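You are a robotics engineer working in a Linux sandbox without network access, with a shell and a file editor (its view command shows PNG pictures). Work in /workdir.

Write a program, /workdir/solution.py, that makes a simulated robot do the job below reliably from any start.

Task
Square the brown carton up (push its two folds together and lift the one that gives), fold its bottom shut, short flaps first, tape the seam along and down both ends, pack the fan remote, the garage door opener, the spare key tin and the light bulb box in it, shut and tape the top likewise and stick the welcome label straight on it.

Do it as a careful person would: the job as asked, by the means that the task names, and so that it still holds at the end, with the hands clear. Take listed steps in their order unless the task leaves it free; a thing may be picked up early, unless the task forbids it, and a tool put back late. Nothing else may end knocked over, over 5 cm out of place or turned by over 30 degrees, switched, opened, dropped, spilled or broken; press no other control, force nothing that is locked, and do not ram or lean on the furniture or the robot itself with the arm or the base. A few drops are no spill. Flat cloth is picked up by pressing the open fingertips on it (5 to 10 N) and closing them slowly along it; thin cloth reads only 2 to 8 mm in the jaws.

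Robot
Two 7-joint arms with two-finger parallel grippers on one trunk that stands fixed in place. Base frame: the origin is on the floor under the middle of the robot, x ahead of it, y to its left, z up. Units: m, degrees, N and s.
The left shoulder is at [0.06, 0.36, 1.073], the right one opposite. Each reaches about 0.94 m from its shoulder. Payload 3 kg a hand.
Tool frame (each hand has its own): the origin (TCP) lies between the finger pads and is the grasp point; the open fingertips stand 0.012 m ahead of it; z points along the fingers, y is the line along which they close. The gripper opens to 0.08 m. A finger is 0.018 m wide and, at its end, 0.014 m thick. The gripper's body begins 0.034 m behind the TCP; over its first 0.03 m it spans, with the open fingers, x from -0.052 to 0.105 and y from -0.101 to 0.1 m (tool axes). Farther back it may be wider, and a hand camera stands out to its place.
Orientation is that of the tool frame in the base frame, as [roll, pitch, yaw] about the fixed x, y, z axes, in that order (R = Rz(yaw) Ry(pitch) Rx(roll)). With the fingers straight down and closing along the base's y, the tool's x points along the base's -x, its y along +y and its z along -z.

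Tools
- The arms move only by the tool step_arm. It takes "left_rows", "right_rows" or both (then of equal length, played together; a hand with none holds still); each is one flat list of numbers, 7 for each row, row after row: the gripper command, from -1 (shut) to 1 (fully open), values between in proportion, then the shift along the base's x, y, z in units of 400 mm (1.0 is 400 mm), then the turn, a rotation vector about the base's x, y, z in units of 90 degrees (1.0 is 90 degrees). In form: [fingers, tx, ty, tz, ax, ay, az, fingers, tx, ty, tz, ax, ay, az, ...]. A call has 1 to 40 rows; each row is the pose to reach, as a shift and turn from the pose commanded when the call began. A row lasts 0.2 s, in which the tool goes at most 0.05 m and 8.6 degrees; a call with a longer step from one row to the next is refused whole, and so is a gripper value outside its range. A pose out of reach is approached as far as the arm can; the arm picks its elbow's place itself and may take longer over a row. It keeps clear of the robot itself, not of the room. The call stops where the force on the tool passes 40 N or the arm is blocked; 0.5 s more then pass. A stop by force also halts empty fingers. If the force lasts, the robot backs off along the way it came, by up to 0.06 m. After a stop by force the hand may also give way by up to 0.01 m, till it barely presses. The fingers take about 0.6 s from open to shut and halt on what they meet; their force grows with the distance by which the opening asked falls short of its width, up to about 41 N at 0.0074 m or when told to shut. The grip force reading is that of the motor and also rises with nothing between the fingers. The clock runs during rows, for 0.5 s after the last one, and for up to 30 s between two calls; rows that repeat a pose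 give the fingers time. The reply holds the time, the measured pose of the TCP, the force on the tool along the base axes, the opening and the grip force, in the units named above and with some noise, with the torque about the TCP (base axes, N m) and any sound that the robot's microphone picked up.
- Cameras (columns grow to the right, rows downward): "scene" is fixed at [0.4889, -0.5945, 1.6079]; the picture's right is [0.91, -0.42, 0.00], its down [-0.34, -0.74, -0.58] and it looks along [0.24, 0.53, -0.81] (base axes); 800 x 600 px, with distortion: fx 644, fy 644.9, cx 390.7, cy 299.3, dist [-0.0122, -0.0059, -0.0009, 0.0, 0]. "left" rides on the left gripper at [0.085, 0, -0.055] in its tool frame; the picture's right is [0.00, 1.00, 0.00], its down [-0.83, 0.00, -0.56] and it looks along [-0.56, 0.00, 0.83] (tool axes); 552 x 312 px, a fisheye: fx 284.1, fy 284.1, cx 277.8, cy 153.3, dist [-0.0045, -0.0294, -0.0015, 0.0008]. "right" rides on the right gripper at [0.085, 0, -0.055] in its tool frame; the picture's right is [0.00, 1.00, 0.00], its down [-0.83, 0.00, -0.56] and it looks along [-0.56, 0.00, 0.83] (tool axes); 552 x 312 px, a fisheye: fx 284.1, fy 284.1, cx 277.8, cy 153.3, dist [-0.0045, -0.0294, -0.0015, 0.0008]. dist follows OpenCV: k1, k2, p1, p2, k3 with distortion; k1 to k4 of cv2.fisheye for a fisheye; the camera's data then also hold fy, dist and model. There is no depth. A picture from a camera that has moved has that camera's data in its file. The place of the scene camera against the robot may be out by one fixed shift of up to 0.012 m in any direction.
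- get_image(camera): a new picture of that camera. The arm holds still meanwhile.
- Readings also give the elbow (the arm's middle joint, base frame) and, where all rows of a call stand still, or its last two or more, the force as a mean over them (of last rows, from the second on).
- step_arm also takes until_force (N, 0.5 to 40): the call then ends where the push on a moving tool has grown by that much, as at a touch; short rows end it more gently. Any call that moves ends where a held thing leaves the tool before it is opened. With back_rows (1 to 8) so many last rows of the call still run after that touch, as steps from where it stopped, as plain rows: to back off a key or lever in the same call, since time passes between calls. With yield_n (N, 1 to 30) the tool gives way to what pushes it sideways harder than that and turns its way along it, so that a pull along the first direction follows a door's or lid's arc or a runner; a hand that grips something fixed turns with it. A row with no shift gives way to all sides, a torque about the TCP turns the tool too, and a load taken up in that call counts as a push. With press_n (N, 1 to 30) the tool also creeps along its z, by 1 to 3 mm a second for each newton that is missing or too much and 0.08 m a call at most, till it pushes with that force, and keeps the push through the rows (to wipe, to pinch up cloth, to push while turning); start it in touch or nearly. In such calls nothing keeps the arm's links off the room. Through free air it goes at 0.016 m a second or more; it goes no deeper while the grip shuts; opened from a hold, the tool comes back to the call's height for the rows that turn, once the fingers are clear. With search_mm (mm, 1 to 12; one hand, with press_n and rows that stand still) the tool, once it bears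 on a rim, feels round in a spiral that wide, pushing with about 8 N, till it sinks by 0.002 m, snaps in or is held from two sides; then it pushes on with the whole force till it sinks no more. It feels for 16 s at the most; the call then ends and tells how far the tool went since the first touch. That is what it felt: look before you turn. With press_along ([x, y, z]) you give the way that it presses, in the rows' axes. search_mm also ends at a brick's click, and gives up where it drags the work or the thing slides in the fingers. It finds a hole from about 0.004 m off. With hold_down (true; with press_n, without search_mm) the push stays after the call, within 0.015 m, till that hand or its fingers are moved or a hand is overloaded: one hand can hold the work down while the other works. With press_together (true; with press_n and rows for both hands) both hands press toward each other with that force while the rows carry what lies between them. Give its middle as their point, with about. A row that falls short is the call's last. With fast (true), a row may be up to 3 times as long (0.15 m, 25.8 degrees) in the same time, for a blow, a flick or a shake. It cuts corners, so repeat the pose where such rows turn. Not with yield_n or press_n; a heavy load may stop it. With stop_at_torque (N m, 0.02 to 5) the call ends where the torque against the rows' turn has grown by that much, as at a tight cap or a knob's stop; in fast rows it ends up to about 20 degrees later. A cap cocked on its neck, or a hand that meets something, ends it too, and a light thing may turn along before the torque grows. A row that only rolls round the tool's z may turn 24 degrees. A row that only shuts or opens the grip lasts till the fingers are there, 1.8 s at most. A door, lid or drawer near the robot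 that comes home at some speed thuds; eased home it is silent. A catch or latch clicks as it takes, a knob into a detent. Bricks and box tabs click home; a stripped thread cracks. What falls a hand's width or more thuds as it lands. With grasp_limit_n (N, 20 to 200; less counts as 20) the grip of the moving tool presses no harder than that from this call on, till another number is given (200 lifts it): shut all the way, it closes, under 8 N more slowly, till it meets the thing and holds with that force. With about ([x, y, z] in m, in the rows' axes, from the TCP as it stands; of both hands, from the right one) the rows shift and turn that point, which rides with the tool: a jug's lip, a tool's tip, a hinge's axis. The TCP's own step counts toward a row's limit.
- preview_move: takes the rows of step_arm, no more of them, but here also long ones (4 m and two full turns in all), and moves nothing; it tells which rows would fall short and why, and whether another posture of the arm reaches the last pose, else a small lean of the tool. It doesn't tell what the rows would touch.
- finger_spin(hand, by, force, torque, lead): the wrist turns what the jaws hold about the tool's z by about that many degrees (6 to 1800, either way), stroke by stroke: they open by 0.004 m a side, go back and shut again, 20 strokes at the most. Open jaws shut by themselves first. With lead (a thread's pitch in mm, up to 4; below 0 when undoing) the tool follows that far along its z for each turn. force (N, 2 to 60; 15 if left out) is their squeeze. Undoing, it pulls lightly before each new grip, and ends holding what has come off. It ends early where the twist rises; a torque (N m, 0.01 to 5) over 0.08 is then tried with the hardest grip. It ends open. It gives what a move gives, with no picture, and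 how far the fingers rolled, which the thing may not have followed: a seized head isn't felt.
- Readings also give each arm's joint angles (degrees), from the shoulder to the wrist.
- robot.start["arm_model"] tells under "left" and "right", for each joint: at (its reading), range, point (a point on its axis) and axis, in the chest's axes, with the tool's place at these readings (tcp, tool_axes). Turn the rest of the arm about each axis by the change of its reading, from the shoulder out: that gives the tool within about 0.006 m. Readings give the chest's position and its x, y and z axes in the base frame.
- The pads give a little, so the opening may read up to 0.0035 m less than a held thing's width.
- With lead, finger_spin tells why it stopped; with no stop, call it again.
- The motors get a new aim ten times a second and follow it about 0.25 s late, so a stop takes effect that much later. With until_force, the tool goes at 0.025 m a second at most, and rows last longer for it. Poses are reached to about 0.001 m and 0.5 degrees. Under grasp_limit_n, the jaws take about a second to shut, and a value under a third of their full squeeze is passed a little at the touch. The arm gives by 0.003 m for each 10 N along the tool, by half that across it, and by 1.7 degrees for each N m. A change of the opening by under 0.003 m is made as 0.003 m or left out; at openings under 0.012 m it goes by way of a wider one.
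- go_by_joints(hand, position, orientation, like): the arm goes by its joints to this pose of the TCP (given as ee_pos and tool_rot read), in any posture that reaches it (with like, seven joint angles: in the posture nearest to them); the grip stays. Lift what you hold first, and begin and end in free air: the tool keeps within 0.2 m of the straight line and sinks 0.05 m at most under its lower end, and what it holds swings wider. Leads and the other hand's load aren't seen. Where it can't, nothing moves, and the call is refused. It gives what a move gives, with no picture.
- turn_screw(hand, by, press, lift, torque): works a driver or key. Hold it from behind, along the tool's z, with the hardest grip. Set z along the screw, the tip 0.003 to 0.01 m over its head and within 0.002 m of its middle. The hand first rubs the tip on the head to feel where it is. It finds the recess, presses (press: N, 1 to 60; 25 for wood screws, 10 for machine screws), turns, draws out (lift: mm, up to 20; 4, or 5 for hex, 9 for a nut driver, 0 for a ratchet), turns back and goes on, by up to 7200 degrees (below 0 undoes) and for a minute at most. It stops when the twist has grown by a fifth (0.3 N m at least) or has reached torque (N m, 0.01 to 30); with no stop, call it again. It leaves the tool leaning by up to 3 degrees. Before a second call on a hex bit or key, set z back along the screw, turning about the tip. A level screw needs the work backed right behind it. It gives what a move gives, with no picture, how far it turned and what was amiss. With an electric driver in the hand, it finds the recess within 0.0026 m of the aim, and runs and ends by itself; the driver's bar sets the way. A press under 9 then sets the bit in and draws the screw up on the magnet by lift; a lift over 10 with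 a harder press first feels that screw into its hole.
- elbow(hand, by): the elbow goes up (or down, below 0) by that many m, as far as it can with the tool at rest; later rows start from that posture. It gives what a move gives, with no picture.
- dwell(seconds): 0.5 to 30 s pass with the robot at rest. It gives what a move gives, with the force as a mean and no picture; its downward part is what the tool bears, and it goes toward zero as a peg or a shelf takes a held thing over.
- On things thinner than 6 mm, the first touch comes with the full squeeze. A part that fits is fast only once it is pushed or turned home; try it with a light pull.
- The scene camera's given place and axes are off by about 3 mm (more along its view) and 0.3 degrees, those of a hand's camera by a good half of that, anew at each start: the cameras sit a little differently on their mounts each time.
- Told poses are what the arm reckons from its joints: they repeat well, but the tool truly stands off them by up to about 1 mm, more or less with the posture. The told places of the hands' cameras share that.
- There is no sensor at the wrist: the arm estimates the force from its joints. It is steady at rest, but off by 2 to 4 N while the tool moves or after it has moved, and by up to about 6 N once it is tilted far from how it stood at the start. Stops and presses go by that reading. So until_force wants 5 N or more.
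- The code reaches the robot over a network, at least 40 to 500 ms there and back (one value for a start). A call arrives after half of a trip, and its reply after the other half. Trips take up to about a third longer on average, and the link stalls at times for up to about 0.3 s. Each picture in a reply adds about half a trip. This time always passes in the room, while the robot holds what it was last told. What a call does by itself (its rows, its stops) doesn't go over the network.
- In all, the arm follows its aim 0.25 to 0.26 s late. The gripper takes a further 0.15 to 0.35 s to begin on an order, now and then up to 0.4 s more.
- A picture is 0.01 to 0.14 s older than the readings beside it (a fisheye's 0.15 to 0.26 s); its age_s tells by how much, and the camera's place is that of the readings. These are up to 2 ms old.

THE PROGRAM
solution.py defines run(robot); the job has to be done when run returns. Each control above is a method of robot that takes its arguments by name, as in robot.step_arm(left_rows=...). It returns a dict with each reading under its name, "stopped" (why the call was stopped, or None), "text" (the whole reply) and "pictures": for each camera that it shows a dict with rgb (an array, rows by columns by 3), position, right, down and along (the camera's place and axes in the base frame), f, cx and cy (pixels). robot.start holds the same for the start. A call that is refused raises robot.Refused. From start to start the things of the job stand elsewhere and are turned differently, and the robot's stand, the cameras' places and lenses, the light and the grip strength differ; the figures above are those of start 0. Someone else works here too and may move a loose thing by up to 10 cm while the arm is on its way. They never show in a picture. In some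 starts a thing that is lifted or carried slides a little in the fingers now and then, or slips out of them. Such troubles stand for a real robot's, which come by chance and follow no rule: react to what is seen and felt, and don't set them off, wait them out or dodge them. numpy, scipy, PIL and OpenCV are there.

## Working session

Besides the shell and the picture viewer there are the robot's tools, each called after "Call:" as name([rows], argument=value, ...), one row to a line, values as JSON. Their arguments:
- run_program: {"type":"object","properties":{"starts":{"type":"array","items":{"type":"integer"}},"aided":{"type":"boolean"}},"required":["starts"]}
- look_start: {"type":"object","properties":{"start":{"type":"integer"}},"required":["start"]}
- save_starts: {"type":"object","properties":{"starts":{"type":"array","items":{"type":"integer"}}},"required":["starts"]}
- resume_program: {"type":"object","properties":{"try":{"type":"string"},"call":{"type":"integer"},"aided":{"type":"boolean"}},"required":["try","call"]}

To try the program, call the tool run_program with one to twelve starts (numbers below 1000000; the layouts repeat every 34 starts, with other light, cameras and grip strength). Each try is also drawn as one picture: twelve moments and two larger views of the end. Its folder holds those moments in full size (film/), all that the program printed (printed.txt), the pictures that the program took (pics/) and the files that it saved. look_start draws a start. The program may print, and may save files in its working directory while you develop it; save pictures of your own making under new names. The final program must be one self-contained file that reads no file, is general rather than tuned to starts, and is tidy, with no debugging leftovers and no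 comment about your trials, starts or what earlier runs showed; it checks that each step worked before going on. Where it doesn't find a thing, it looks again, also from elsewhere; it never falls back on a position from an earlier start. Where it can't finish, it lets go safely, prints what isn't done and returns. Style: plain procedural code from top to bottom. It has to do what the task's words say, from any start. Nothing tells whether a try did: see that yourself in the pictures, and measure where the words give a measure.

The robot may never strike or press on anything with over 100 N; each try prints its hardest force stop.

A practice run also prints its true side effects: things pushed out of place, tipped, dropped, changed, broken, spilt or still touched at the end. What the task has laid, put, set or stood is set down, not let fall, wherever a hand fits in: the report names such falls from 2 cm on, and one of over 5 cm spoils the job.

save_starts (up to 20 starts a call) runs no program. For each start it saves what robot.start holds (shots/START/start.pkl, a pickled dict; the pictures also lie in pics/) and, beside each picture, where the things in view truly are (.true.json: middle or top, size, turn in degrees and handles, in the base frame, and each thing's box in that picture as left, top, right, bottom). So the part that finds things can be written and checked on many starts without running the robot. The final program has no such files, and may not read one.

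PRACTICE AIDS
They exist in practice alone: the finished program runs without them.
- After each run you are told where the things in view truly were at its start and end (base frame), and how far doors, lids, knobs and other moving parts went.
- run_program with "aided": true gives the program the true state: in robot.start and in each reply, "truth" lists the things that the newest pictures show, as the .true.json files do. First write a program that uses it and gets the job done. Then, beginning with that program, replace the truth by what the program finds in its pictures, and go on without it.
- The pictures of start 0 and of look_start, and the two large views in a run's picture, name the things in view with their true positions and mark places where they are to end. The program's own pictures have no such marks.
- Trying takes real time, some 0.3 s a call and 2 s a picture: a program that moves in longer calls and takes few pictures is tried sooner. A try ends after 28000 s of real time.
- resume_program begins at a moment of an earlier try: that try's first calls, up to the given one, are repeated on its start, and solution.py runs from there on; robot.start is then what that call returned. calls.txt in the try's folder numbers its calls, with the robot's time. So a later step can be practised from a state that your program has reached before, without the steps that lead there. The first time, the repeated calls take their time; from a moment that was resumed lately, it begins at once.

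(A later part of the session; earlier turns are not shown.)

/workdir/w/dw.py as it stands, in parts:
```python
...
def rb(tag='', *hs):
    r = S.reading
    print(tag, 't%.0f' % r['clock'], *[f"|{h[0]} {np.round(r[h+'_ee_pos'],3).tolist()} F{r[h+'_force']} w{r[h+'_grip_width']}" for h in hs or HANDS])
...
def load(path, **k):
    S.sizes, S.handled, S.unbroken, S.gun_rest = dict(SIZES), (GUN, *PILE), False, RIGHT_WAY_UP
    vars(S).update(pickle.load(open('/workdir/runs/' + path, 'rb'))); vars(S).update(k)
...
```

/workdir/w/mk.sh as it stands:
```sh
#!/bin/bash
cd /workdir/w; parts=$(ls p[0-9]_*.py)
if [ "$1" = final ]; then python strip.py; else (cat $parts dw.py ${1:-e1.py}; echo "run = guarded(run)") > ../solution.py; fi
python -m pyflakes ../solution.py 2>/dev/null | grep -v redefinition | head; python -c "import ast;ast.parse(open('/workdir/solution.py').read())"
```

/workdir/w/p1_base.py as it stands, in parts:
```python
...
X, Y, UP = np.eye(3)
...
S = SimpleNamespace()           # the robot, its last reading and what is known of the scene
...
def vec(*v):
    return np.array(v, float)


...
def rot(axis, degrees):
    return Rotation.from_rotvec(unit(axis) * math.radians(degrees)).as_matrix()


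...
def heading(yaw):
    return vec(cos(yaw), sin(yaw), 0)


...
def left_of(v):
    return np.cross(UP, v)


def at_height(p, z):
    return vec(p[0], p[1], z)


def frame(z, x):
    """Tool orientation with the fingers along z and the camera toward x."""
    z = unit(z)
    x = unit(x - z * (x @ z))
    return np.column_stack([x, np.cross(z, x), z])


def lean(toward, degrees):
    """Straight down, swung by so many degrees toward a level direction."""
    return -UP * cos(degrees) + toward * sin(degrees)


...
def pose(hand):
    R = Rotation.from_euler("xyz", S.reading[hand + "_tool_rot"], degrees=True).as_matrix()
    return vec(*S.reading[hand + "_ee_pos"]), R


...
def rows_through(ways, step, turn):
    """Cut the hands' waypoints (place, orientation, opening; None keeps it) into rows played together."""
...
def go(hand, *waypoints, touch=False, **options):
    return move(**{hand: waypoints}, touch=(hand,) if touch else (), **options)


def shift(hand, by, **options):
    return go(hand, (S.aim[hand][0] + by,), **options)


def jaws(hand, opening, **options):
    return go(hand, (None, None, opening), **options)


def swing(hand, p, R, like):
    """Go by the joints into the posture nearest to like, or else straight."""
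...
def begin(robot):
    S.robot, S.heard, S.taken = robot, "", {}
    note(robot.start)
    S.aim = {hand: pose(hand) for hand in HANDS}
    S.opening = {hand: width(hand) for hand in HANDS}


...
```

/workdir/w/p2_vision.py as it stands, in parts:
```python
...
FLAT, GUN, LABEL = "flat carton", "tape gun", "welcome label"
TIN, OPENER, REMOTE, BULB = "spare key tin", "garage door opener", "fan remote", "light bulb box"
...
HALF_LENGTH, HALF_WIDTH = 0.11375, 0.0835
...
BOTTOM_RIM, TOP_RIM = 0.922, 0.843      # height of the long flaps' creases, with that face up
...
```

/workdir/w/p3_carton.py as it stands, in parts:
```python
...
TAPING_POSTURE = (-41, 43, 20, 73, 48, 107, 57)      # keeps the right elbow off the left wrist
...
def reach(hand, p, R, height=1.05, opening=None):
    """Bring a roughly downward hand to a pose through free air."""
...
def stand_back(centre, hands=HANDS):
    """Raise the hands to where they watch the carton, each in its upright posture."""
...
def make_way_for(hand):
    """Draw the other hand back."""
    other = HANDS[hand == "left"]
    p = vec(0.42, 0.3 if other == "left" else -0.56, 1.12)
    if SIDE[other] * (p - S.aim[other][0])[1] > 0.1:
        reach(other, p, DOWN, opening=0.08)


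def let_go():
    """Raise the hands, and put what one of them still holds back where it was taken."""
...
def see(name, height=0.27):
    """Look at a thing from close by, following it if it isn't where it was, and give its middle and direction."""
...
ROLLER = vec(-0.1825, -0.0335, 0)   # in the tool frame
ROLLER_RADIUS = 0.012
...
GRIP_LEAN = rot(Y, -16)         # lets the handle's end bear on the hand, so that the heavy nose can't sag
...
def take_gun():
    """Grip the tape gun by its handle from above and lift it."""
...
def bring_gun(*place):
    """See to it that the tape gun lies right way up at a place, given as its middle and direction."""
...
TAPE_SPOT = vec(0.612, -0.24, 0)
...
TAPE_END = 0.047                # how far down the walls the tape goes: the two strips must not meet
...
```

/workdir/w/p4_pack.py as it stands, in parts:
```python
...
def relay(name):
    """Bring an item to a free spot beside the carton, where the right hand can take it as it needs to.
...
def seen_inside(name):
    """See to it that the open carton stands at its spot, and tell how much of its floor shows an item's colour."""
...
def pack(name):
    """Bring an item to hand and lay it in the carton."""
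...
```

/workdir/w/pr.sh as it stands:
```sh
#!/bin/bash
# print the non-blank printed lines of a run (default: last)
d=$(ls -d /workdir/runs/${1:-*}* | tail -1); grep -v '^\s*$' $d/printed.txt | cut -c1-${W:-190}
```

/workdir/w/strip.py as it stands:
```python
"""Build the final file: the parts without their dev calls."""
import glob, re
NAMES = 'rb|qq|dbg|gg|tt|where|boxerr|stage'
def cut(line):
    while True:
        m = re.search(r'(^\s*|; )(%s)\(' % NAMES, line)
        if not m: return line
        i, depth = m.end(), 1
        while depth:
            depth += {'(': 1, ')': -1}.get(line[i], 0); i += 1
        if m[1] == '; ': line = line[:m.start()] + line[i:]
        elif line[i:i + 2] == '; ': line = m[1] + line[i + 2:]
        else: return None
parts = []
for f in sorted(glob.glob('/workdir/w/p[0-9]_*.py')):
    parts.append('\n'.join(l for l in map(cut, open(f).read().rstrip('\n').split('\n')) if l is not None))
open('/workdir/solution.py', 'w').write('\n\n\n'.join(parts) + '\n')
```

Call:
resume_program(try="097_start191", call=446, aided=true)

```text
start 191: the program ran to its end; ended at 1485 s after 142 calls; force stops 0; side effects: ho opener was dropped, not set down; ho keys was dropped, not set down; fan remote was let fall 4 cm into its place; garage door opener was let fall 14 cm into its place; spare key tin was let fall 8 cm into its place; picture: runs/099_start191/film.png
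truly, at the start (base frame, m): brown carton middle [0.638, -0.174, 0.742], turned -84.0 degrees; fan remote middle [0.601, 0.124, 0.75], turned -82.0 degrees; brown carton inside top [0.594, -0.179, 0.823], turned -84.0 degrees; garage door opener middle [0.494, 0.105, 0.75], turned -173.0 degrees; spare key tin middle [0.606, 0.021, 0.752], turned -168.0 degrees; light bulb box middle [0.8, 0.178, 0.759], turned -153.0 degrees; welcome label middle [0.792, 0.057, 0.815], turned -92.0 degrees; brown carton back wall middle [0.654, -0.333, 0.751], turned to 178.0 degrees (shut 90.0, open 0.0); brown carton back bottom flap middle [0.563, -0.342, 0.751], turned to 0.0 degrees (shut 90.0, open 0.0); brown carton right wall middle [0.657, -0.364, 0.745], turned to 2.0 degrees (shut 90.0, open 0.0); brown carton right bottom flap middle [0.57, -0.372, 0.745], turned to -0.0 degrees (shut 90.0, open 0.0); brown carton back top flap middle [0.745, -0.325, 0.751], turned to 0.0 degrees (shut 90.0, open 0.0); brown carton right top flap middle [0.744, -0.355, 0.745], turned to -0.0 degrees (shut 90.0, open 0.0); brown carton front bottom flap middle [0.547, -0.183, 0.742], turned to 0.0 degrees (shut 90.0, open 0.0); brown carton left wall middle [0.635, -0.144, 0.748], turned to 2.0 degrees (shut 90.0, open 0.0); brown carton left bottom flap middle [0.548, -0.153, 0.748], turned to 0.0 degrees (shut 90.0, open 0.0)
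truly, at the end (base frame, m): brown carton middle [0.61, -0.483, 0.792], turned -172.0 degrees; fan remote middle [0.6, -0.407, 0.754], turned 101.0 degrees; brown carton inside top [0.599, -0.402, 0.748], turned -172.0 degrees; garage door opener middle [0.829, -0.116, 0.75], turned 29.0 degrees; spare key tin middle [0.536, -0.179, 0.752], turned -147.0 degrees; light bulb box middle [0.8, 0.178, 0.759], turned -153.0 degrees; welcome label middle [0.792, 0.057, 0.815], turned -92.0 degrees; brown carton front top flap middle [0.61, -0.484, 0.884], turned to -1.5 degrees (shut 90.0, open 0.0); brown carton back top flap middle [0.589, -0.32, 0.884], turned to -1.0 degrees (shut 90.0, open 0.0); brown carton left top flap middle [0.71, -0.386, 0.88], turned to 0.0 degrees (shut 90.0, open 0.0); brown carton right top flap middle [0.49, -0.418, 0.88], turned to 1.2 degrees (shut 90.0, open 0.0); brown carton back wall middle [0.589, -0.321, 0.792], turned to 89.5 degrees (shut 90.0, open 0.0); brown carton left wall middle [0.71, -0.386, 0.792], turned to 90.5 degrees (shut 90.0, open 0.0); brown carton right wall middle [0.489, -0.418, 0.792], turned to 90.5 degrees (shut 90.0, open 0.0); brown carton left bottom flap middle [0.67, -0.392, 0.746], turned to 89.9 degrees (shut 90.0, open 0.0); brown carton front bottom flap middle [0.605, -0.443, 0.742], turned to 90.2 degrees (shut 90.0, open 0.0)
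truly, parts that move: brown carton back wall turns from 90 (shut) to 0 (open) degrees: 178 at the start, 89.5 to 178 on the way, 89.5 at the end; brown carton back bottom flap turns from 90 (shut) to 0 (open) degrees: 0 at the start, 0 to 90.2 on the way, 90.1 at the end; brown carton right wall turns from 90 (shut) to 0 (open) degrees: 2 at the start, 2 to 90.5 on the way, 90.5 at the end; brown carton right bottom flap turns from 90 (shut) to 0 (open) degrees: -0 at the start, -0 to 90 on the way, 89.9 at the end; brown carton back top flap turns from 90 (shut) to 0 (open) degrees: 0 at the start, -1 to 0.4 on the way, -1 at the end; brown carton right top flap turns from 90 (shut) to 0 (open) degrees: -0 at the start, -0 to 1.2 on the way, 1.2 at the end; brown carton front bottom flap turns from 90 (shut) to 0 (open) degrees: 0 at the start, 0 to 90.2 on the way, 90.2 at the end; brown carton left wall turns from 90 (shut) to 0 (open) degrees: 2 at the start, 2 to 90.5 on the way, 90.5 at the end
c 28 right
   carton [0.91]
BOX [ 0.5984 -0.4025] yaw 8.3 skew 0.5 err [-1.  -0.3] 0.3 true skew 0.5  btf=-1 bw=89.5 ftf=-1.5 rtf=1.2
  pic 29 right
INSIDE 0.000 0.139
   fan remote {'centre': [0.6, -0.407, 0.754], 'size': [0.105, 0.04, 0.02], 'yaw': 101.0, 'tilt': 0, 'foot_top_z': [0.744, 0.764]}
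```

```bash
cd /workdir/w; W=165 ./pr.sh 099 | grep -E "=====|fallen|locate|FAILED|STOP|SHORT|INSIDE|^set|^grip|HEARD|BOX" | grep -v "sure -\|sure 0.[0-3]" | sed -E 's/garage door |spare key |light bulb |fan //; s/F\[[^]]*\]//' | head -44
```

```text
BOX [ 0.5987 -0.4011] yaw 8.3 skew 0.4 err [-0.7 -0.9] 0.3 true skew 0.5  btf=-1 bw=89.5 ftf=-1.4 rtf=1.2
   locate remote sure 1.12 [ 0.4822 -0.1208] -177.5 err [ 0.2 -0.8] 0.5 z0.750 tilt 0
   locate remote sure 1.11 [ 0.4819 -0.1204] -177.4 err [-0.1 -0.4] 0.6 z0.750 tilt 0
grip t1195 |l [0.482, -0.12, 0.756]  w0.0398
   STOP stopped in row 1 (left hand): the force on the tool changed by as much as was asked; the commanded pose now lies on the row's line, as far along as th
   STOP stopped in row 1 (left hand): the force on the tool changed by as much as was asked; the commanded pose now lies on the row's line, as far along as th
   STOP stopped in row 1 (left hand): the force on the tool changed by as much as was asked; the commanded pose now lies on the row's line, as far along as th
FAILED Failed("the remote can't be set down") ['fetch_and_put:1539', 'relay:1507', 'set_down:688', 'need:29']
   SHORT t1210 |l [0.599, -0.189, 1.095]  w0.0398 |r [0.42, -0.56, 1.14] F[-2.4, 0.0, -0.4] w0.0799
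BOX [ 0.5985 -0.4007] yaw 8.3 skew 0.5 err [-0.8 -0.5] 0.3 true skew 0.5  btf=-1 bw=89.5 ftf=-1.4 rtf=1.2
INSIDE 0.000 0.000
   locate remote sure 1.12 [ 0.4823 -0.1214] -177.4 err [ 0.3 -0.4] 0.6 z0.750 tilt 0
   locate remote sure 1.13 [ 0.4818 -0.1209] -177.4 err [-0.2  0.1] 0.6 z0.750 tilt 0
grip t1257 |l [0.482, -0.121, 0.757]  w0.0398
   STOP stopped in row 1 (left hand): the force on the tool changed by as much as was asked; the commanded pose now lies on the row's line, as far along as th
   STOP stopped in row 1 (left hand): the force on the tool changed by as much as was asked; the commanded pose now lies on the row's line, as far along as th
   STOP stopped in row 1 (left hand): the force on the tool changed by as much as was asked; the commanded pose now lies on the row's line, as far along as th
FAILED Failed("the remote can't be set down") ['fetch_and_put:1539', 'relay:1507', 'set_down:688', 'need:29']
BOX [ 0.5984 -0.4006] yaw 8.3 skew 0.6 err [-1.  -0.4] 0.3 true skew 0.5  btf=-1 bw=89.5 ftf=-1.4 rtf=1.2
INSIDE 0.000 0.000
   locate remote sure 1.15 [ 0.4831 -0.1279] -175.5 err [ 0.1 -0.9] -0.5 z0.750 tilt 0
   locate remote sure 1.15 [ 0.4828 -0.1273] -175.3 err [-0.2 -0.3] -0.3 z0.750 tilt 0
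grip t1320 |l [0.483, -0.128, 0.757]  w0.0
FAILED Failed("the remote isn't in the fingers") ['fetch_and_put:1539', 'relay:1495', 'grip_item:1478', 'grip:677', 'need:29']
BOX [ 0.5986 -0.4008] yaw 8.3 skew 0.4 err [-0.7 -0.6] 0.3 true skew 0.5  btf=-1 bw=89.5 ftf=-1.4 rtf=1.2
INSIDE 0.000 0.000
   locate remote sure 1.18 [ 0.511  -0.0353] -174.6 err [ 0.  -0.3] 0.4 z0.750 tilt 0
   locate remote sure 1.18 [ 0.5113 -0.0352] -174.8 err [ 0.3 -0.2] 0.2 z0.750 tilt 0
grip t1358 |l [0.511, -0.035, 0.757]  w0.0398
   STOP stopped in row 1 (left hand): the force on the tool changed by as much as was asked; the commanded pose now lies on the row's line, as far along as th
   STOP stopped in row 1 (left hand): the force on the tool changed by as much as was asked; the commanded pose now lies on the row's line, as far along as th
   STOP stopped in row 1 (left hand): the force on the tool changed by as much as was asked; the commanded pose now lies on the row's line, as far along as th
FAILED Failed("the remote can't be set down") ['fetch_and_put:1539', 'relay:1507', 'set_down:688', 'need:29']
   HEARD t1377 heard: thud
   STOP stopped (left hand): the held thing left the tool; the commanded pose is now the measured one
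   STOP stopped in row 2 (left hand): the force on the tool changed by as much as was asked; the commanded pose now lies on the row's line, as far along as th
BOX [ 0.5986 -0.4012] yaw 8.3 skew 0.4 err [-0.7 -1. ] 0.3 true skew 0.5  btf=-1 bw=89.5 ftf=-1.4 rtf=1.2
INSIDE 0.000 0.000
   fallen remote [0.87 0.39] [ 0.5054 -0.0274] -168 [0.105 0.04  0.02 ] err [-0.6 -1.4] 0.4 z0.750 tilt 0
   locate remote sure 1.13 [ 0.5067 -0.0261] -167.7 err [ 0.7 -0.1] 0.3 z0.750 tilt 0
grip t1421 |l [0.506, -0.026, 0.756]  w0.0398
   STOP stopped in row 1 (left hand): the force on the tool changed by as much as was asked; the commanded pose now lies on the row's line, as far along as th
   STOP stopped in row 1 (left hand): the force on the tool changed by as much as was asked; the commanded pose now lies on the row's line, as far along as th
   STOP stopped in row 1 (left hand): the force on the tool changed by as much as was asked; the commanded pose now lies on the row's line, as far along as th
```

```bash
cd /workdir/w; cat > e1.py <<'E'
def shove(name, to):
    see(name); relay(name); c, a = see(name)
    make_way_for('left')
    R = frame(lean(-Y, 40), -X)
    R = frame(lean(-Y, 45), -Y) if 0 else frame(lean(-Y, 25), -X)
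    p = at_height(c + Y * .045, .765)
    reach('left', p + UP * .05, R, opening=0); go('left', (p,), step=.02)
    go('left', (at_height(to + Y * .036, .765),), step=.01, may_stop=True); shift('left', UP * .1 + Y * .1)
    S.places[name] = to, X
def run(robot):
    begin(robot); load('090_start144/state4.pkl')
    seen_inside(TIN); shove(TIN, vec(.6, -.27, 0)); pack(TIN)
E
./mk.sh
```

```text
(no output)
```

Call:
resume_program(try="090_start144", call=203, aided=true)

```text
start 144: the program ran to its end; ended at 621 s after 70 calls; force stops 0; side effects: none; picture: runs/100_start144/film.png
truly, at the start (base frame, m): brown carton middle [0.619, -0.122, 0.742], turned -75.0 degrees; fan remote middle [0.628, 0.153, 0.75], turned -2.0 degrees; brown carton inside top [0.576, -0.134, 0.823], turned -75.0 degrees; garage door opener middle [0.51, 0.198, 0.75], turned 69.0 degrees; spare key tin middle [0.556, 0.056, 0.752], turned -43.0 degrees; light bulb box middle [0.713, 0.216, 0.759], turned -176.0 degrees; welcome label middle [0.759, 0.098, 0.815], turned -85.0 degrees; brown carton left bottom flap middle [0.527, -0.116, 0.748], turned to 0.0 degrees (shut 90.0, open 0.0); brown carton front bottom flap middle [0.531, -0.146, 0.742], turned to 0.0 degrees (shut 90.0, open 0.0); brown carton left wall middle [0.611, -0.093, 0.748], turned to 2.0 degrees (shut 90.0, open 0.0); label feeder middle [0.785, 0.1, 0.777], turned -85.0 degrees; brown carton back bottom flap middle [0.573, -0.301, 0.751], turned to 0.0 degrees (shut 90.0, open 0.0); brown carton back wall middle [0.661, -0.277, 0.751], turned to 178.0 degrees (shut 90.0, open 0.0); brown carton left top flap middle [0.696, -0.07, 0.748], turned to 0.0 degrees (shut 90.0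, open 0.0); brown carton right bottom flap middle [0.585, -0.329, 0.745], turned to -0.0 degrees (shut 90.0, open 0.0); brown carton front top flap middle [0.707, -0.098, 0.742], turned to 0.0 degrees (shut 90.0, open 0.0)
truly, at the end (base frame, m): brown carton middle [0.612, -0.481, 0.792], turned -171.0 degrees; fan remote middle [0.628, 0.153, 0.75], turned -2.0 degrees; brown carton inside top [0.599, -0.4, 0.748], turned -171.0 degrees; garage door opener middle [0.51, 0.198, 0.75], turned 69.0 degrees; spare key tin middle [0.606, -0.44, 0.756], turned -81.0 degrees; light bulb box middle [0.713, 0.216, 0.759], turned -176.0 degrees; welcome label middle [0.759, 0.098, 0.815], turned -85.0 degrees; brown carton front top flap middle [0.612, -0.481, 0.884], turned to 0.5 degrees (shut 90.0, open 0.0); brown carton back top flap middle [0.588, -0.318, 0.884], turned to -1.1 degrees (shut 90.0, open 0.0); brown carton left top flap middle [0.711, -0.382, 0.88], turned to 0.0 degrees (shut 90.0, open 0.0); brown carton right top flap middle [0.491, -0.418, 0.88], turned to 1.0 degrees (shut 90.0, open 0.0); brown carton back wall middle [0.588, -0.319, 0.792], turned to 89.2 degrees (shut 90.0, open 0.0); brown carton left wall middle [0.711, -0.382, 0.792], turned to 90.8 degrees (shut 90.0, open 0.0); brown carton right wall middle [0.49, -0.418, 0.792], turned to 90.8 degrees (shut 90.0, open 0.0); brown carton left bottom flap middle [0.67, -0.388, 0.746], turned to 89.9 degrees (shut 90.0, open 0.0); brown carton front bottom flap middle [0.606, -0.441, 0.742], turned to 90.2 degrees (shut 90.0, open 0.0)
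truly, parts that move: brown carton left bottom flap turns from 90 (shut) to 0 (open) degrees: 0 at the start, 0 to 90 on the way, 89.9 at the end; brown carton front bottom flap turns from 90 (shut) to 0 (open) degrees: 0 at the start, 0 to 90.2 on the way, 90.2 at the end; brown carton left wall turns from 90 (shut) to 0 (open) degrees: 2 at the start, 2 to 90.8 on the way, 90.8 at the end; brown carton back bottom flap turns from 90 (shut) to 0 (open) degrees: 0 at the start, 0 to 90.2 on the way, 90.1 at the end; brown carton back wall turns from 90 (shut) to 0 (open) degrees: 178 at the start, 89.2 to 178 on the way, 89.2 at the end; brown carton left top flap turns from 90 (shut) to 0 (open) degrees: 0 at the start, 0 to 0 on the way, 0 at the end; brown carton right bottom flap turns from 90 (shut) to 0 (open) degrees: -0 at the start, -0 to 90 on the way, 89.9 at the end; brown carton front top flap turns from 90 (shut) to 0 (open) degrees: 0 at the start, -2.8 to 0.6 on the way, 0.5 at the end
8 right
   carton [0.94]
BOX [ 0.5997 -0.3985] yaw 9.5 skew 0.9 err [-0.7  1.8] 0.5 true skew 0.8  btf=-1.1 bw=89.2 ftf=0.5 rtf=1
  pic 19 right
INSIDE 0.000 0.059
   spare key tin {'centre': [0.606, -0.44, 0.756], 'size': [0.08, 0.05, 0.024], 'yaw': -81.0, 'tilt': 0, 'foot_top_z': [0.743, 0.768]}
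```

```bash
cd /workdir/w; W=165 ./pr.sh 100 | grep -E "=====|fallen|locate|FAILED|STOP|SHORT|INSIDE|^set|^grip|^pinch|HEARD|BOX" | grep -v "sure -\|sure 0.[0-3]" | sed -E 's/garage door |spare key |light bulb |fan //; s/F\[[^]]*\]//' | cut -c1-120| head -34
```

```text
BOX [ 0.5988 -0.3988] yaw 9.0 skew 0.8 err [-0.6  1.5] -0.0 true skew 0.8  btf=0.8 bw=89.2 ftf=0.6 rtf=1
   locate tin sure 1.03 [0.5575 0.0553] -43.2 err [ 1.5 -0.7] -0.2 z0.752 tilt 0
grip t490 |l [0.558, 0.055, 0.759]  w0.0498
set t497 |l [0.57, -0.19, 0.76]  w0.072
   locate tin sure 1.01 [ 0.5672 -0.1899] 0.2 err [0.2 0.1] 0.2 z0.752 tilt 0
BOX [ 0.5987 -0.399 ] yaw 9.1 skew 0.8 err [-0.7  1.3] 0.1 true skew 0.8  btf=0.8 bw=89.2 ftf=0.6 rtf=1
   locate tin sure 0.98 [ 0.587  -0.2777] -13.3 err [-0.  -0.7] -0.3 z0.752 tilt 0
BOX [ 0.5985 -0.3991] yaw 9.1 skew 0.8 err [-0.9  1.2] 0.1 true skew 0.8  btf=0.8 bw=89.2 ftf=0.6 rtf=1
pinch t546 |r [0.612, -0.48, 0.91]  w0.0032
BOX [ 0.5988 -0.5069] yaw 9.4 skew 0.7 err [-1.6  1.4] 0.4 true skew 0.8  btf=0.8 bw=89.2 ftf=0.5 rtf=1
   locate tin sure 1.04 [ 0.5873 -0.2776] -13.4 err [ 0.3 -0.6] -0.4 z0.752 tilt 0
grip t573 |r [0.563, -0.271, 0.766]  w0.0496
set t589 |r [0.601, -0.523, 0.781]  w0.0656
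BOX [ 0.5994 -0.5064] yaw 9.7 skew 0.7 err [0.4 1.2] -0.3 true skew 0.8  btf=-1.1 bw=89.2 ftf=-1.5 rtf=1
pinch t608 |r [0.612, -0.587, 0.91]  w0.0032
BOX [ 0.5997 -0.3985] yaw 9.5 skew 0.9 err [-0.7  1.8] 0.5 true skew 0.8  btf=-1.1 bw=89.2 ftf=0.5 rtf=1
INSIDE 0.000 0.059
```

```bash
cd /workdir/w
./pr.sh 090_start144 | grep -m1 -A4 "stage creased"; ./pr.sh 090_start144 | grep -B12 -m1 "stage creased" | grep -E "pinch|pic"; awk '$2>250 && $2<300' ../runs/090_start144/calls.txt | tr '\n' ';'
cat > e_drop.py <<'E'
def drop_gun(k, share, top=BOTTOM_RIM + .002):
    centre, along = S.box; across = left_of(along)
    def gun(place, tilt):
        R = frame(across, UP) @ rot(UP, -tilt)
        return place - R @ ROLLER, R @ GRIP_LEAN
    far = at_height(centre + along * HALF_LENGTH, top)
    start = far + along * (ROLLER_RADIUS + 0.008) - UP * TAPE_END
    poised = gun(at_height(start - across * 0.24 - along * 0.13, 0.88), 0)
    take_gun()
    way = [(at_height(S.aim["right"][0], 0.95), S.aim['right'][1]), (poised[0] - across * 0.06, S.aim['right'][1]), poised,
           gun(far - across * 0.16 - along * 0.08 + UP * 0.03, 0), gun(at_height(start, top + 0.025), 0), gun(start, 0)]
    if k > 2:
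        go('right', *way[:3]); swing("right", *poised, TAPING_POSTURE); way = way[3:]; k -= 3
    if k: go('right', *way[:k])
    rows = rows_through({'right': [way[k]]}, .04, 8)['right']
    go('right', rows[round(share * (len(rows) - 1))])
    S.taken = {}; jaws('right', .06, hold=2); rb('dropped', 'right')
    S.places[GUN] = at_height(pose('right')[0], 0), X
    let_go()
def run(robot):
    begin(robot); load(STATE, box=(TAPE_SPOT, heading(9)))
    stand_back(TAPE_SPOT); bring_gun(*S.parking)
    for k, share in DROPS:
        print('===== drop', k, share, 't%.0f' % S.reading['clock'], S.calls)
        drop_gun(k, share); bring_gun(*S.parking)
E
(cat e_drop.py; echo "STATE='090_start144/state3.pkl'; DROPS=[(2,1),(2,.8),(2,.55),(2,.3),(1,1),(3,.5),(3,1),(4,.5)]") > e1.py; ./mk.sh
```

```text
stage creased
  pic 28 right
   locate tape gun sure 0.99 [ 0.6595 -0.8005] 0.2 err [1.5 0.5] 0.2
shut t316 |l [0.555, -0.25, 0.939] F[0.7, 0.2, 20.5] w0.0284
grip t324 |r [0.619, -0.818, 0.769] F[-0.4, 1.9, 0.6] w0.022
pinch t231 |r [0.517, -0.319, 0.987] F[-0.3, 0.9, 0.4] w0.0032
  pic 24 left
  pic 25 right
pinch t252 |l [0.506, -0.173, 0.992] F[0.1, 1.6, 0.7] w0.0032
pinch t268 |l [0.532, -0.334, 0.992] F[-0.8, 0.9, 0.1] w0.0032
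  pic 26 left
  pic 27 right
111 250.6 s step_arm;112 251.8 s step_arm;113 254.6 s step_arm;114 261.2 s dwell;115 262.6 s step_arm;116 263.8 s step_arm;117 264.9 s step_arm;118 267.1 s step_arm;119 268.5 s step_arm;120 271.3 s step_arm;121 277.9 s dwell;122 279.3 s step_arm;123 280.9 s step_arm;124 281.9 s step_arm;125 284.6 s step_arm;126 287.9 s go_by_joints;127 289.9 s step_arm;128 290.0 s get_image;129 290.2 s get_image;130 294.0 s step_arm;131 297.6 s step_arm;132 297.7 s get_image;
```

Call:
resume_program(try="090_start144", call=127, aided=true)

```text
start 144: the program ran to its end; ended at 1020 s after 331 calls; force stops 0; side effects: none; picture: runs/101_start144/film.png
truly, at the start (base frame, m): brown carton middle [0.619, -0.122, 0.742], turned -75.0 degrees; fan remote middle [0.628, 0.153, 0.75], turned -2.0 degrees; brown carton inside top [0.576, -0.134, 0.823], turned -75.0 degrees; garage door opener middle [0.51, 0.198, 0.75], turned 69.0 degrees; spare key tin middle [0.556, 0.056, 0.752], turned -43.0 degrees; light bulb box middle [0.713, 0.216, 0.759], turned -176.0 degrees; welcome label middle [0.759, 0.098, 0.815], turned -85.0 degrees; brown carton left bottom flap middle [0.527, -0.116, 0.748], turned to 0.0 degrees (shut 90.0, open 0.0); brown carton front bottom flap middle [0.531, -0.146, 0.742], turned to 0.0 degrees (shut 90.0, open 0.0); brown carton left wall middle [0.611, -0.093, 0.748], turned to 2.0 degrees (shut 90.0, open 0.0); label feeder middle [0.785, 0.1, 0.777], turned -85.0 degrees; brown carton back bottom flap middle [0.573, -0.301, 0.751], turned to 0.0 degrees (shut 90.0, open 0.0); brown carton back wall middle [0.661, -0.277, 0.751], turned to 178.0 degrees (shut 90.0, open 0.0); brown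 carton left top flap middle [0.696, -0.07, 0.748], turned to 0.0 degrees (shut 90.0, open 0.0); brown carton right bottom flap middle [0.585, -0.329, 0.745], turned to -0.0 degrees (shut 90.0, open 0.0); brown carton front top flap middle [0.707, -0.098, 0.742], turned to 0.0 degrees (shut 90.0, open 0.0)
truly, at the end (base frame, m): brown carton middle [0.633, -0.312, 0.871], turned 13.0 degrees; fan remote middle [0.628, 0.153, 0.75], turned -2.0 degrees; garage door opener middle [0.51, 0.198, 0.75], turned 69.0 degrees; spare key tin middle [0.556, 0.056, 0.752], turned -43.0 degrees; light bulb box middle [0.713, 0.216, 0.759], turned -176.0 degrees; welcome label middle [0.759, 0.098, 0.815], turned -85.0 degrees; brown carton front bottom flap middle [0.627, -0.286, 0.953], turned to 40.9 degrees (shut 90.0, open 0.0); brown carton right bottom flap middle [0.687, -0.214, 0.918], turned to 89.8 degrees (shut 90.0, open 0.0); brown carton left bottom flap middle [0.549, -0.248, 0.918], turned to 90.3 degrees (shut 90.0, open 0.0); brown carton back bottom flap middle [0.609, -0.177, 0.953], turned to 40.7 degrees (shut 90.0, open 0.0); brown carton right wall middle [0.728, -0.207, 0.871], turned to 87.6 degrees (shut 90.0, open 0.0); red tape gun middle [0.784, -0.321, 0.789], turned -96.0 degrees; brown carton left wall middle [0.509, -0.256, 0.871], turned to 87.6 degrees (shut 90.0, open 0.0); brown carton front top flap middle [0.633, -0.312, 0.78], turned to 0.3 degrees (shut 90.0, open 0.0); brown carton back wall middle [0.604, -0.151, 0.871], turned to 92.4 degrees (shut 90.0, open 0.0); brown carton right top flap middle [0.728, -0.207, 0.784], turned to -0.0 degrees (shut 90.0, open 0.0)
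truly, parts that move: brown carton left bottom flap turns from 90 (shut) to 0 (open) degrees: 0 at the start, 0 to 150.8 on the way, 90.3 at the end; brown carton front bottom flap turns from 90 (shut) to 0 (open) degrees: 0 at the start, -0.2 to 72.1 on the way, 40.9 at the end; brown carton left wall turns from 90 (shut) to 0 (open) degrees: 2 at the start, 2 to 134.7 on the way, 87.6 at the end; brown carton back bottom flap turns from 90 (shut) to 0 (open) degrees: 0 at the start, -0.1 to 71.8 on the way, 40.7 at the end; brown carton back wall turns from 90 (shut) to 0 (open) degrees: 178 at the start, 45.3 to 178 on the way, 92.4 at the end; brown carton left top flap turns from 90 (shut) to 0 (open) degrees: 0 at the start, 0 to 0 on the way, 0 at the end; brown carton right bottom flap turns from 90 (shut) to 0 (open) degrees: -0 at the start, -0 to 150.2 on the way, 89.8 at the end; brown carton front top flap turns from 90 (shut) to 0 (open) degrees: 0 at the start, 0 to 1 on the way, 0.3 at the end
] [117, -39, -108, 100, -39, 70, -29]
FAILED Failed("the tape gun won't lie where it is put") ['run:1833', 'bring_gun:1011']
 t1020 |l [0.42, 0.3, 1.14] F[-1.8, 0.0, -0.7] w0.08 |r [0.697, -0.416, 1.14] F[-1.1, 0.6, 0.3] w0.08
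  q [43, -40, -27, 141, -18, 76, 26] [117, -35, -103, 89, -34, 83, -32]
```

```bash
cd /workdir/w; cat > gs.sh <<'E'
#!/bin/bash
W=200 ./pr.sh $1 | grep -E "=====|fallen|FAILED|STOP|SHORT|DRAG|locate tape gun sure (0.[6-9]|1)" | grep -v "as much as" | sed -E 's/tape gun //; s/F\[[^]]*\]//; s/^ +//' | cut -c1-135| head -${N:-70}
E
chmod +x gs.sh; ./gs.sh 101
```

```text
locate sure 1.00 [ 0.6599 -0.8006] 0.1 err [1.9 0.4] 0.1 z0.769 tilt 0
===== drop 2 1 t298 4
fallen [0.29 0.56 0.44 0.31] [ 0.8469 -0.5793] -96 (180, 4) 
fallen [0.34 0.67 0.44 0.35] [ 0.8509 -0.5753] -96 (180, 4) err [3.9 1.7] 2.0 z0.767 tilt 176
DRAG [-0.14  0.    0.  ] 0 -15 180
fallen [0.29 0.67 0.39 0.38] [ 0.7149 -0.5753] -96 (180, 4) err [ 3.9 -0.3] 3.0 z0.767 tilt 176
fallen [0.25 0.58 0.25 0.36] [ 0.66 -0.64] 60 (180, 4) err [0. 0.] 0.0 z0.767 tilt 176
locate sure 0.98 [ 0.6361 -0.616 ] 60.1 err [1.1 0. ] 0.1 z0.769 tilt 0
locate sure 1.00 [ 0.6623 -0.8011] -0.1 err [ 1.3 -0.1] -0.1 z0.769 tilt 0
===== drop 2 0.8 t451 66
fallen [0.24 0.4  0.27 0.27] [ 0.7603 -0.4624] -132 (180, 4) err [ 1.3 -3.4] 0.0 z0.767 tilt 176
fallen [0.28 0.65 0.43 0.35] [ 0.7603 -0.4624] -132 (180, 4) err [ 1.3 -3.4] 0.0 z0.767 tilt 176
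fallen [0.25 0.58 0.38 0.34] [ 0.7603 -0.4584] -132 (180, 4) err [1.3 0.6] 0.0 z0.767 tilt 176
DRAG [-0.14  0.    0.  ] -50 0 330
fallen [0.25 0.66 0.31 0.35] [ 0.6243 -0.4704] 168 (180, 4) err [ 2.3 -2.4] 1.0 z0.767 tilt 176
fallen [0.25 0.59 0.25 0.36] [ 0.664 -0.636] 60 (180, 4) err [2. 1.] 0.0 z0.767 tilt 176
locate sure 0.98 [ 0.6393 -0.6129] 59.7 err [ 0.3 -0.9] -0.3 z0.769 tilt 0
locate sure 1.00 [ 0.6605 -0.8005] 0.1 err [ 0.5 -0.5] 0.1 z0.769 tilt 0
===== drop 2 0.55 t620 131
fallen [0.12 0.21 0.25 0.17] [ 0.7824 -0.3222] -96 (-90, 21) err [-1.6 -1.2] 0.0 z0.789 tilt 90
fallen [0.05 0.09 0.11 0.12] [ 0.6704 -0.4542] -132 (90, 7) err [-113.6 -133.2] -36.0 z0.789 tilt 90
fallen [0.07 0.09 0.07 0.08] [ 0.8664 -0.4062] -60 (180, 4) err [ 82.4 -85.2] 36.0 z0.789 tilt 90
fallen [0.11 0.14 0.15 0.14] [0.462 0.068] -174 (-90, 21) 
fallen [0.07 0.1  0.06 0.08] [ 0.872 -0.392] -6 (180, 4) err [ 88. -71.] -90.0 z0.789 tilt 90
fallen [0.28 0.36 0.35 0.43] [ 0.792 -0.142] 96 (90, 7) 
fallen [0.06 0.13 0.14 0.15] [ 0.7  -0.12] 150 (90, 7) 
fallen [0.21 0.19 0.21 0.23] [0.464 0.008] -156 (90, 7) 
fallen [0.12 0.13 0.12 0.11] [ 0.4   -0.984] -162 (180, 4) 
fallen [0.09 0.18 0.17 0.13] [0.462 0.22 ] -126 (180, 4) 
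fallen [0.09 0.17 0.25 0.14] [ 0.784 -0.328] -102 (-90, 21) err [ 0. -7.] -6.0 z0.789 tilt 90
fallen [0.11 0.22 0.29 0.33] [ 0.732 -0.102] 132 (90, 7) 
fallen [0.15 0.16 0.12 0.15] [0.516 0.108] 126 (180, 4) err [-268.  429.] 42.0 z0.789 tilt 90
fallen [0.1  0.16 0.23 0.19] [ 0.78 -0.32] -96 (-90, 21) err [-4.  1.] 0.0 z0.789 tilt 90
fallen [0.15 0.16 0.19 0.18] [ 0.424 -0.476] -114 (-90, 21) 
fallen [0.28 0.3  0.32 0.38] [ 0.79  -0.128] 96 (90, 7) 
fallen [0.08 0.11 0.08 0.06] [ 0.396 -0.632] -174 (180, 4) 
fallen [0.26 0.33 0.25 0.34] [ 0.8   -0.102] 90 (90, 7) 
fallen [0.36 0.4  0.81 0.59] [ 0.788 -0.324] -96 (-90, 21) 
fallen [0.12 0.15 0.25 0.18] [ 0.784 -0.32 ] -96 (-90, 21) err [0. 1.] 0.0 z0.789 tilt 90
fallen [0.25 0.37 0.6  0.38] [ 0.784 -0.32 ] -96 (-90, 21) err [0. 1.] 0.0 z0.789 tilt 90
FAILED Failed("the can't be got at") ['drag_gun:977']
fallen [0.11 0.14 0.23 0.18] [ 0.784 -0.32 ] -96 (-90, 21) err [0. 1.] 0.0 z0.789 tilt 90
fallen [0.24 0.36 0.57 0.36] [ 0.784 -0.324] -96 (-90, 21) err [ 0. -3.] 0.0 z0.789 tilt 90
FAILED Failed("the can't be got at") ['drag_gun:977']
fallen [0.12 0.15 0.23 0.2 ] [ 0.784 -0.32 ] -96 (-90, 21) err [0. 1.] 0.0 z0.789 tilt 90
fallen [0.24 0.35 0.57 0.35] [ 0.784 -0.324] -96 (-90, 21) err [ 0. -3.] 0.0 z0.789 tilt 90
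FAILED Failed("the can't be got at") ['drag_gun:977']
fallen [0.12 0.14 0.23 0.19] [ 0.784 -0.32 ] -96 (-90, 21) err [0. 1.] 0.0 z0.789 tilt 90
fallen [0.24 0.37 0.6  0.37] [ 0.784 -0.324] -96 (-90, 21) err [ 0. -3.] 0.0 z0.789 tilt 90
FAILED Failed("the can't be got at") ['drag_gun:977']
fallen [0.12 0.14 0.25 0.19] [ 0.784 -0.32 ] -96 (-90, 21) err [0. 1.] 0.0 z0.789 tilt 90
fallen [0.24 0.36 0.57 0.36] [ 0.784 -0.324] -96 (-90, 21) err [ 0. -3.] 0.0 z0.789 tilt 90
FAILED Failed("the can't be got at") ['drag_gun:977']
fallen [0.12 0.15 0.25 0.19] [ 0.784 -0.32 ] -96 (-90, 21) err [0. 1.] 0.0 z0.789 tilt 90
fallen [0.25 0.36 0.59 0.36] [ 0.784 -0.324] -96 (-90, 21) err [ 0. -3.] 0.0 z0.789 tilt 90
FAILED Failed("the can't be got at") ['drag_gun:977']
fallen [0.12 0.14 0.23 0.2 ] [ 0.788 -0.324] -96 (-90, 21) err [ 4. -3.] 0.0 z0.789 tilt 90
fallen [0.24 0.37 0.57 0.36] [ 0.78  -0.324] -102 (-90, 21) err [-4. -3.] -6.0 z0.789 tilt 90
FAILED Failed("the can't be got at") ['drag_gun:977']
fallen [0.12 0.14 0.23 0.2 ] [ 0.784 -0.316] -96 (-90, 21) err [0. 5.] 0.0 z0.789 tilt 90
fallen [0.23 0.35 0.53 0.34] [ 0.78 -0.32] -102 (-90, 21) err [-4.  1.] -6.0 z0.789 tilt 90
fallen [0.12 0.07 0.18 0.17] [ 0.84  -0.512] 120 (-90, 21) 
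fallen [0.12 0.14 0.15 0.14] [0.438 0.072] 180 (-90, 21) 
fallen [0.08 0.09 0.06 0.08] [ 0.876 -0.392] 0 (180, 4) err [ 92. -71.] -84.0 z0.789 tilt 90
fallen [0.28 0.36 0.35 0.43] [ 0.792 -0.142] 96 (90, 7) 
fallen [0.06 0.13 0.13 0.14] [ 0.712 -0.1  ] 138 (90, 7) 
fallen [0.15 0.25 0.19 0.22] [ 0.48 -0.04] -132 (180, 4) 
fallen [0.1  0.12 0.1  0.1 ] [ 0.408 -0.964] -156 (180, 4) 
fallen [0.1  0.18 0.17 0.14] [0.462 0.22 ] -126 (180, 4) 
fallen [0.09 0.17 0.26 0.14] [ 0.784 -0.328] -102 (-90, 21) err [ 0. -7.] -6.0 z0.789 tilt 90
```

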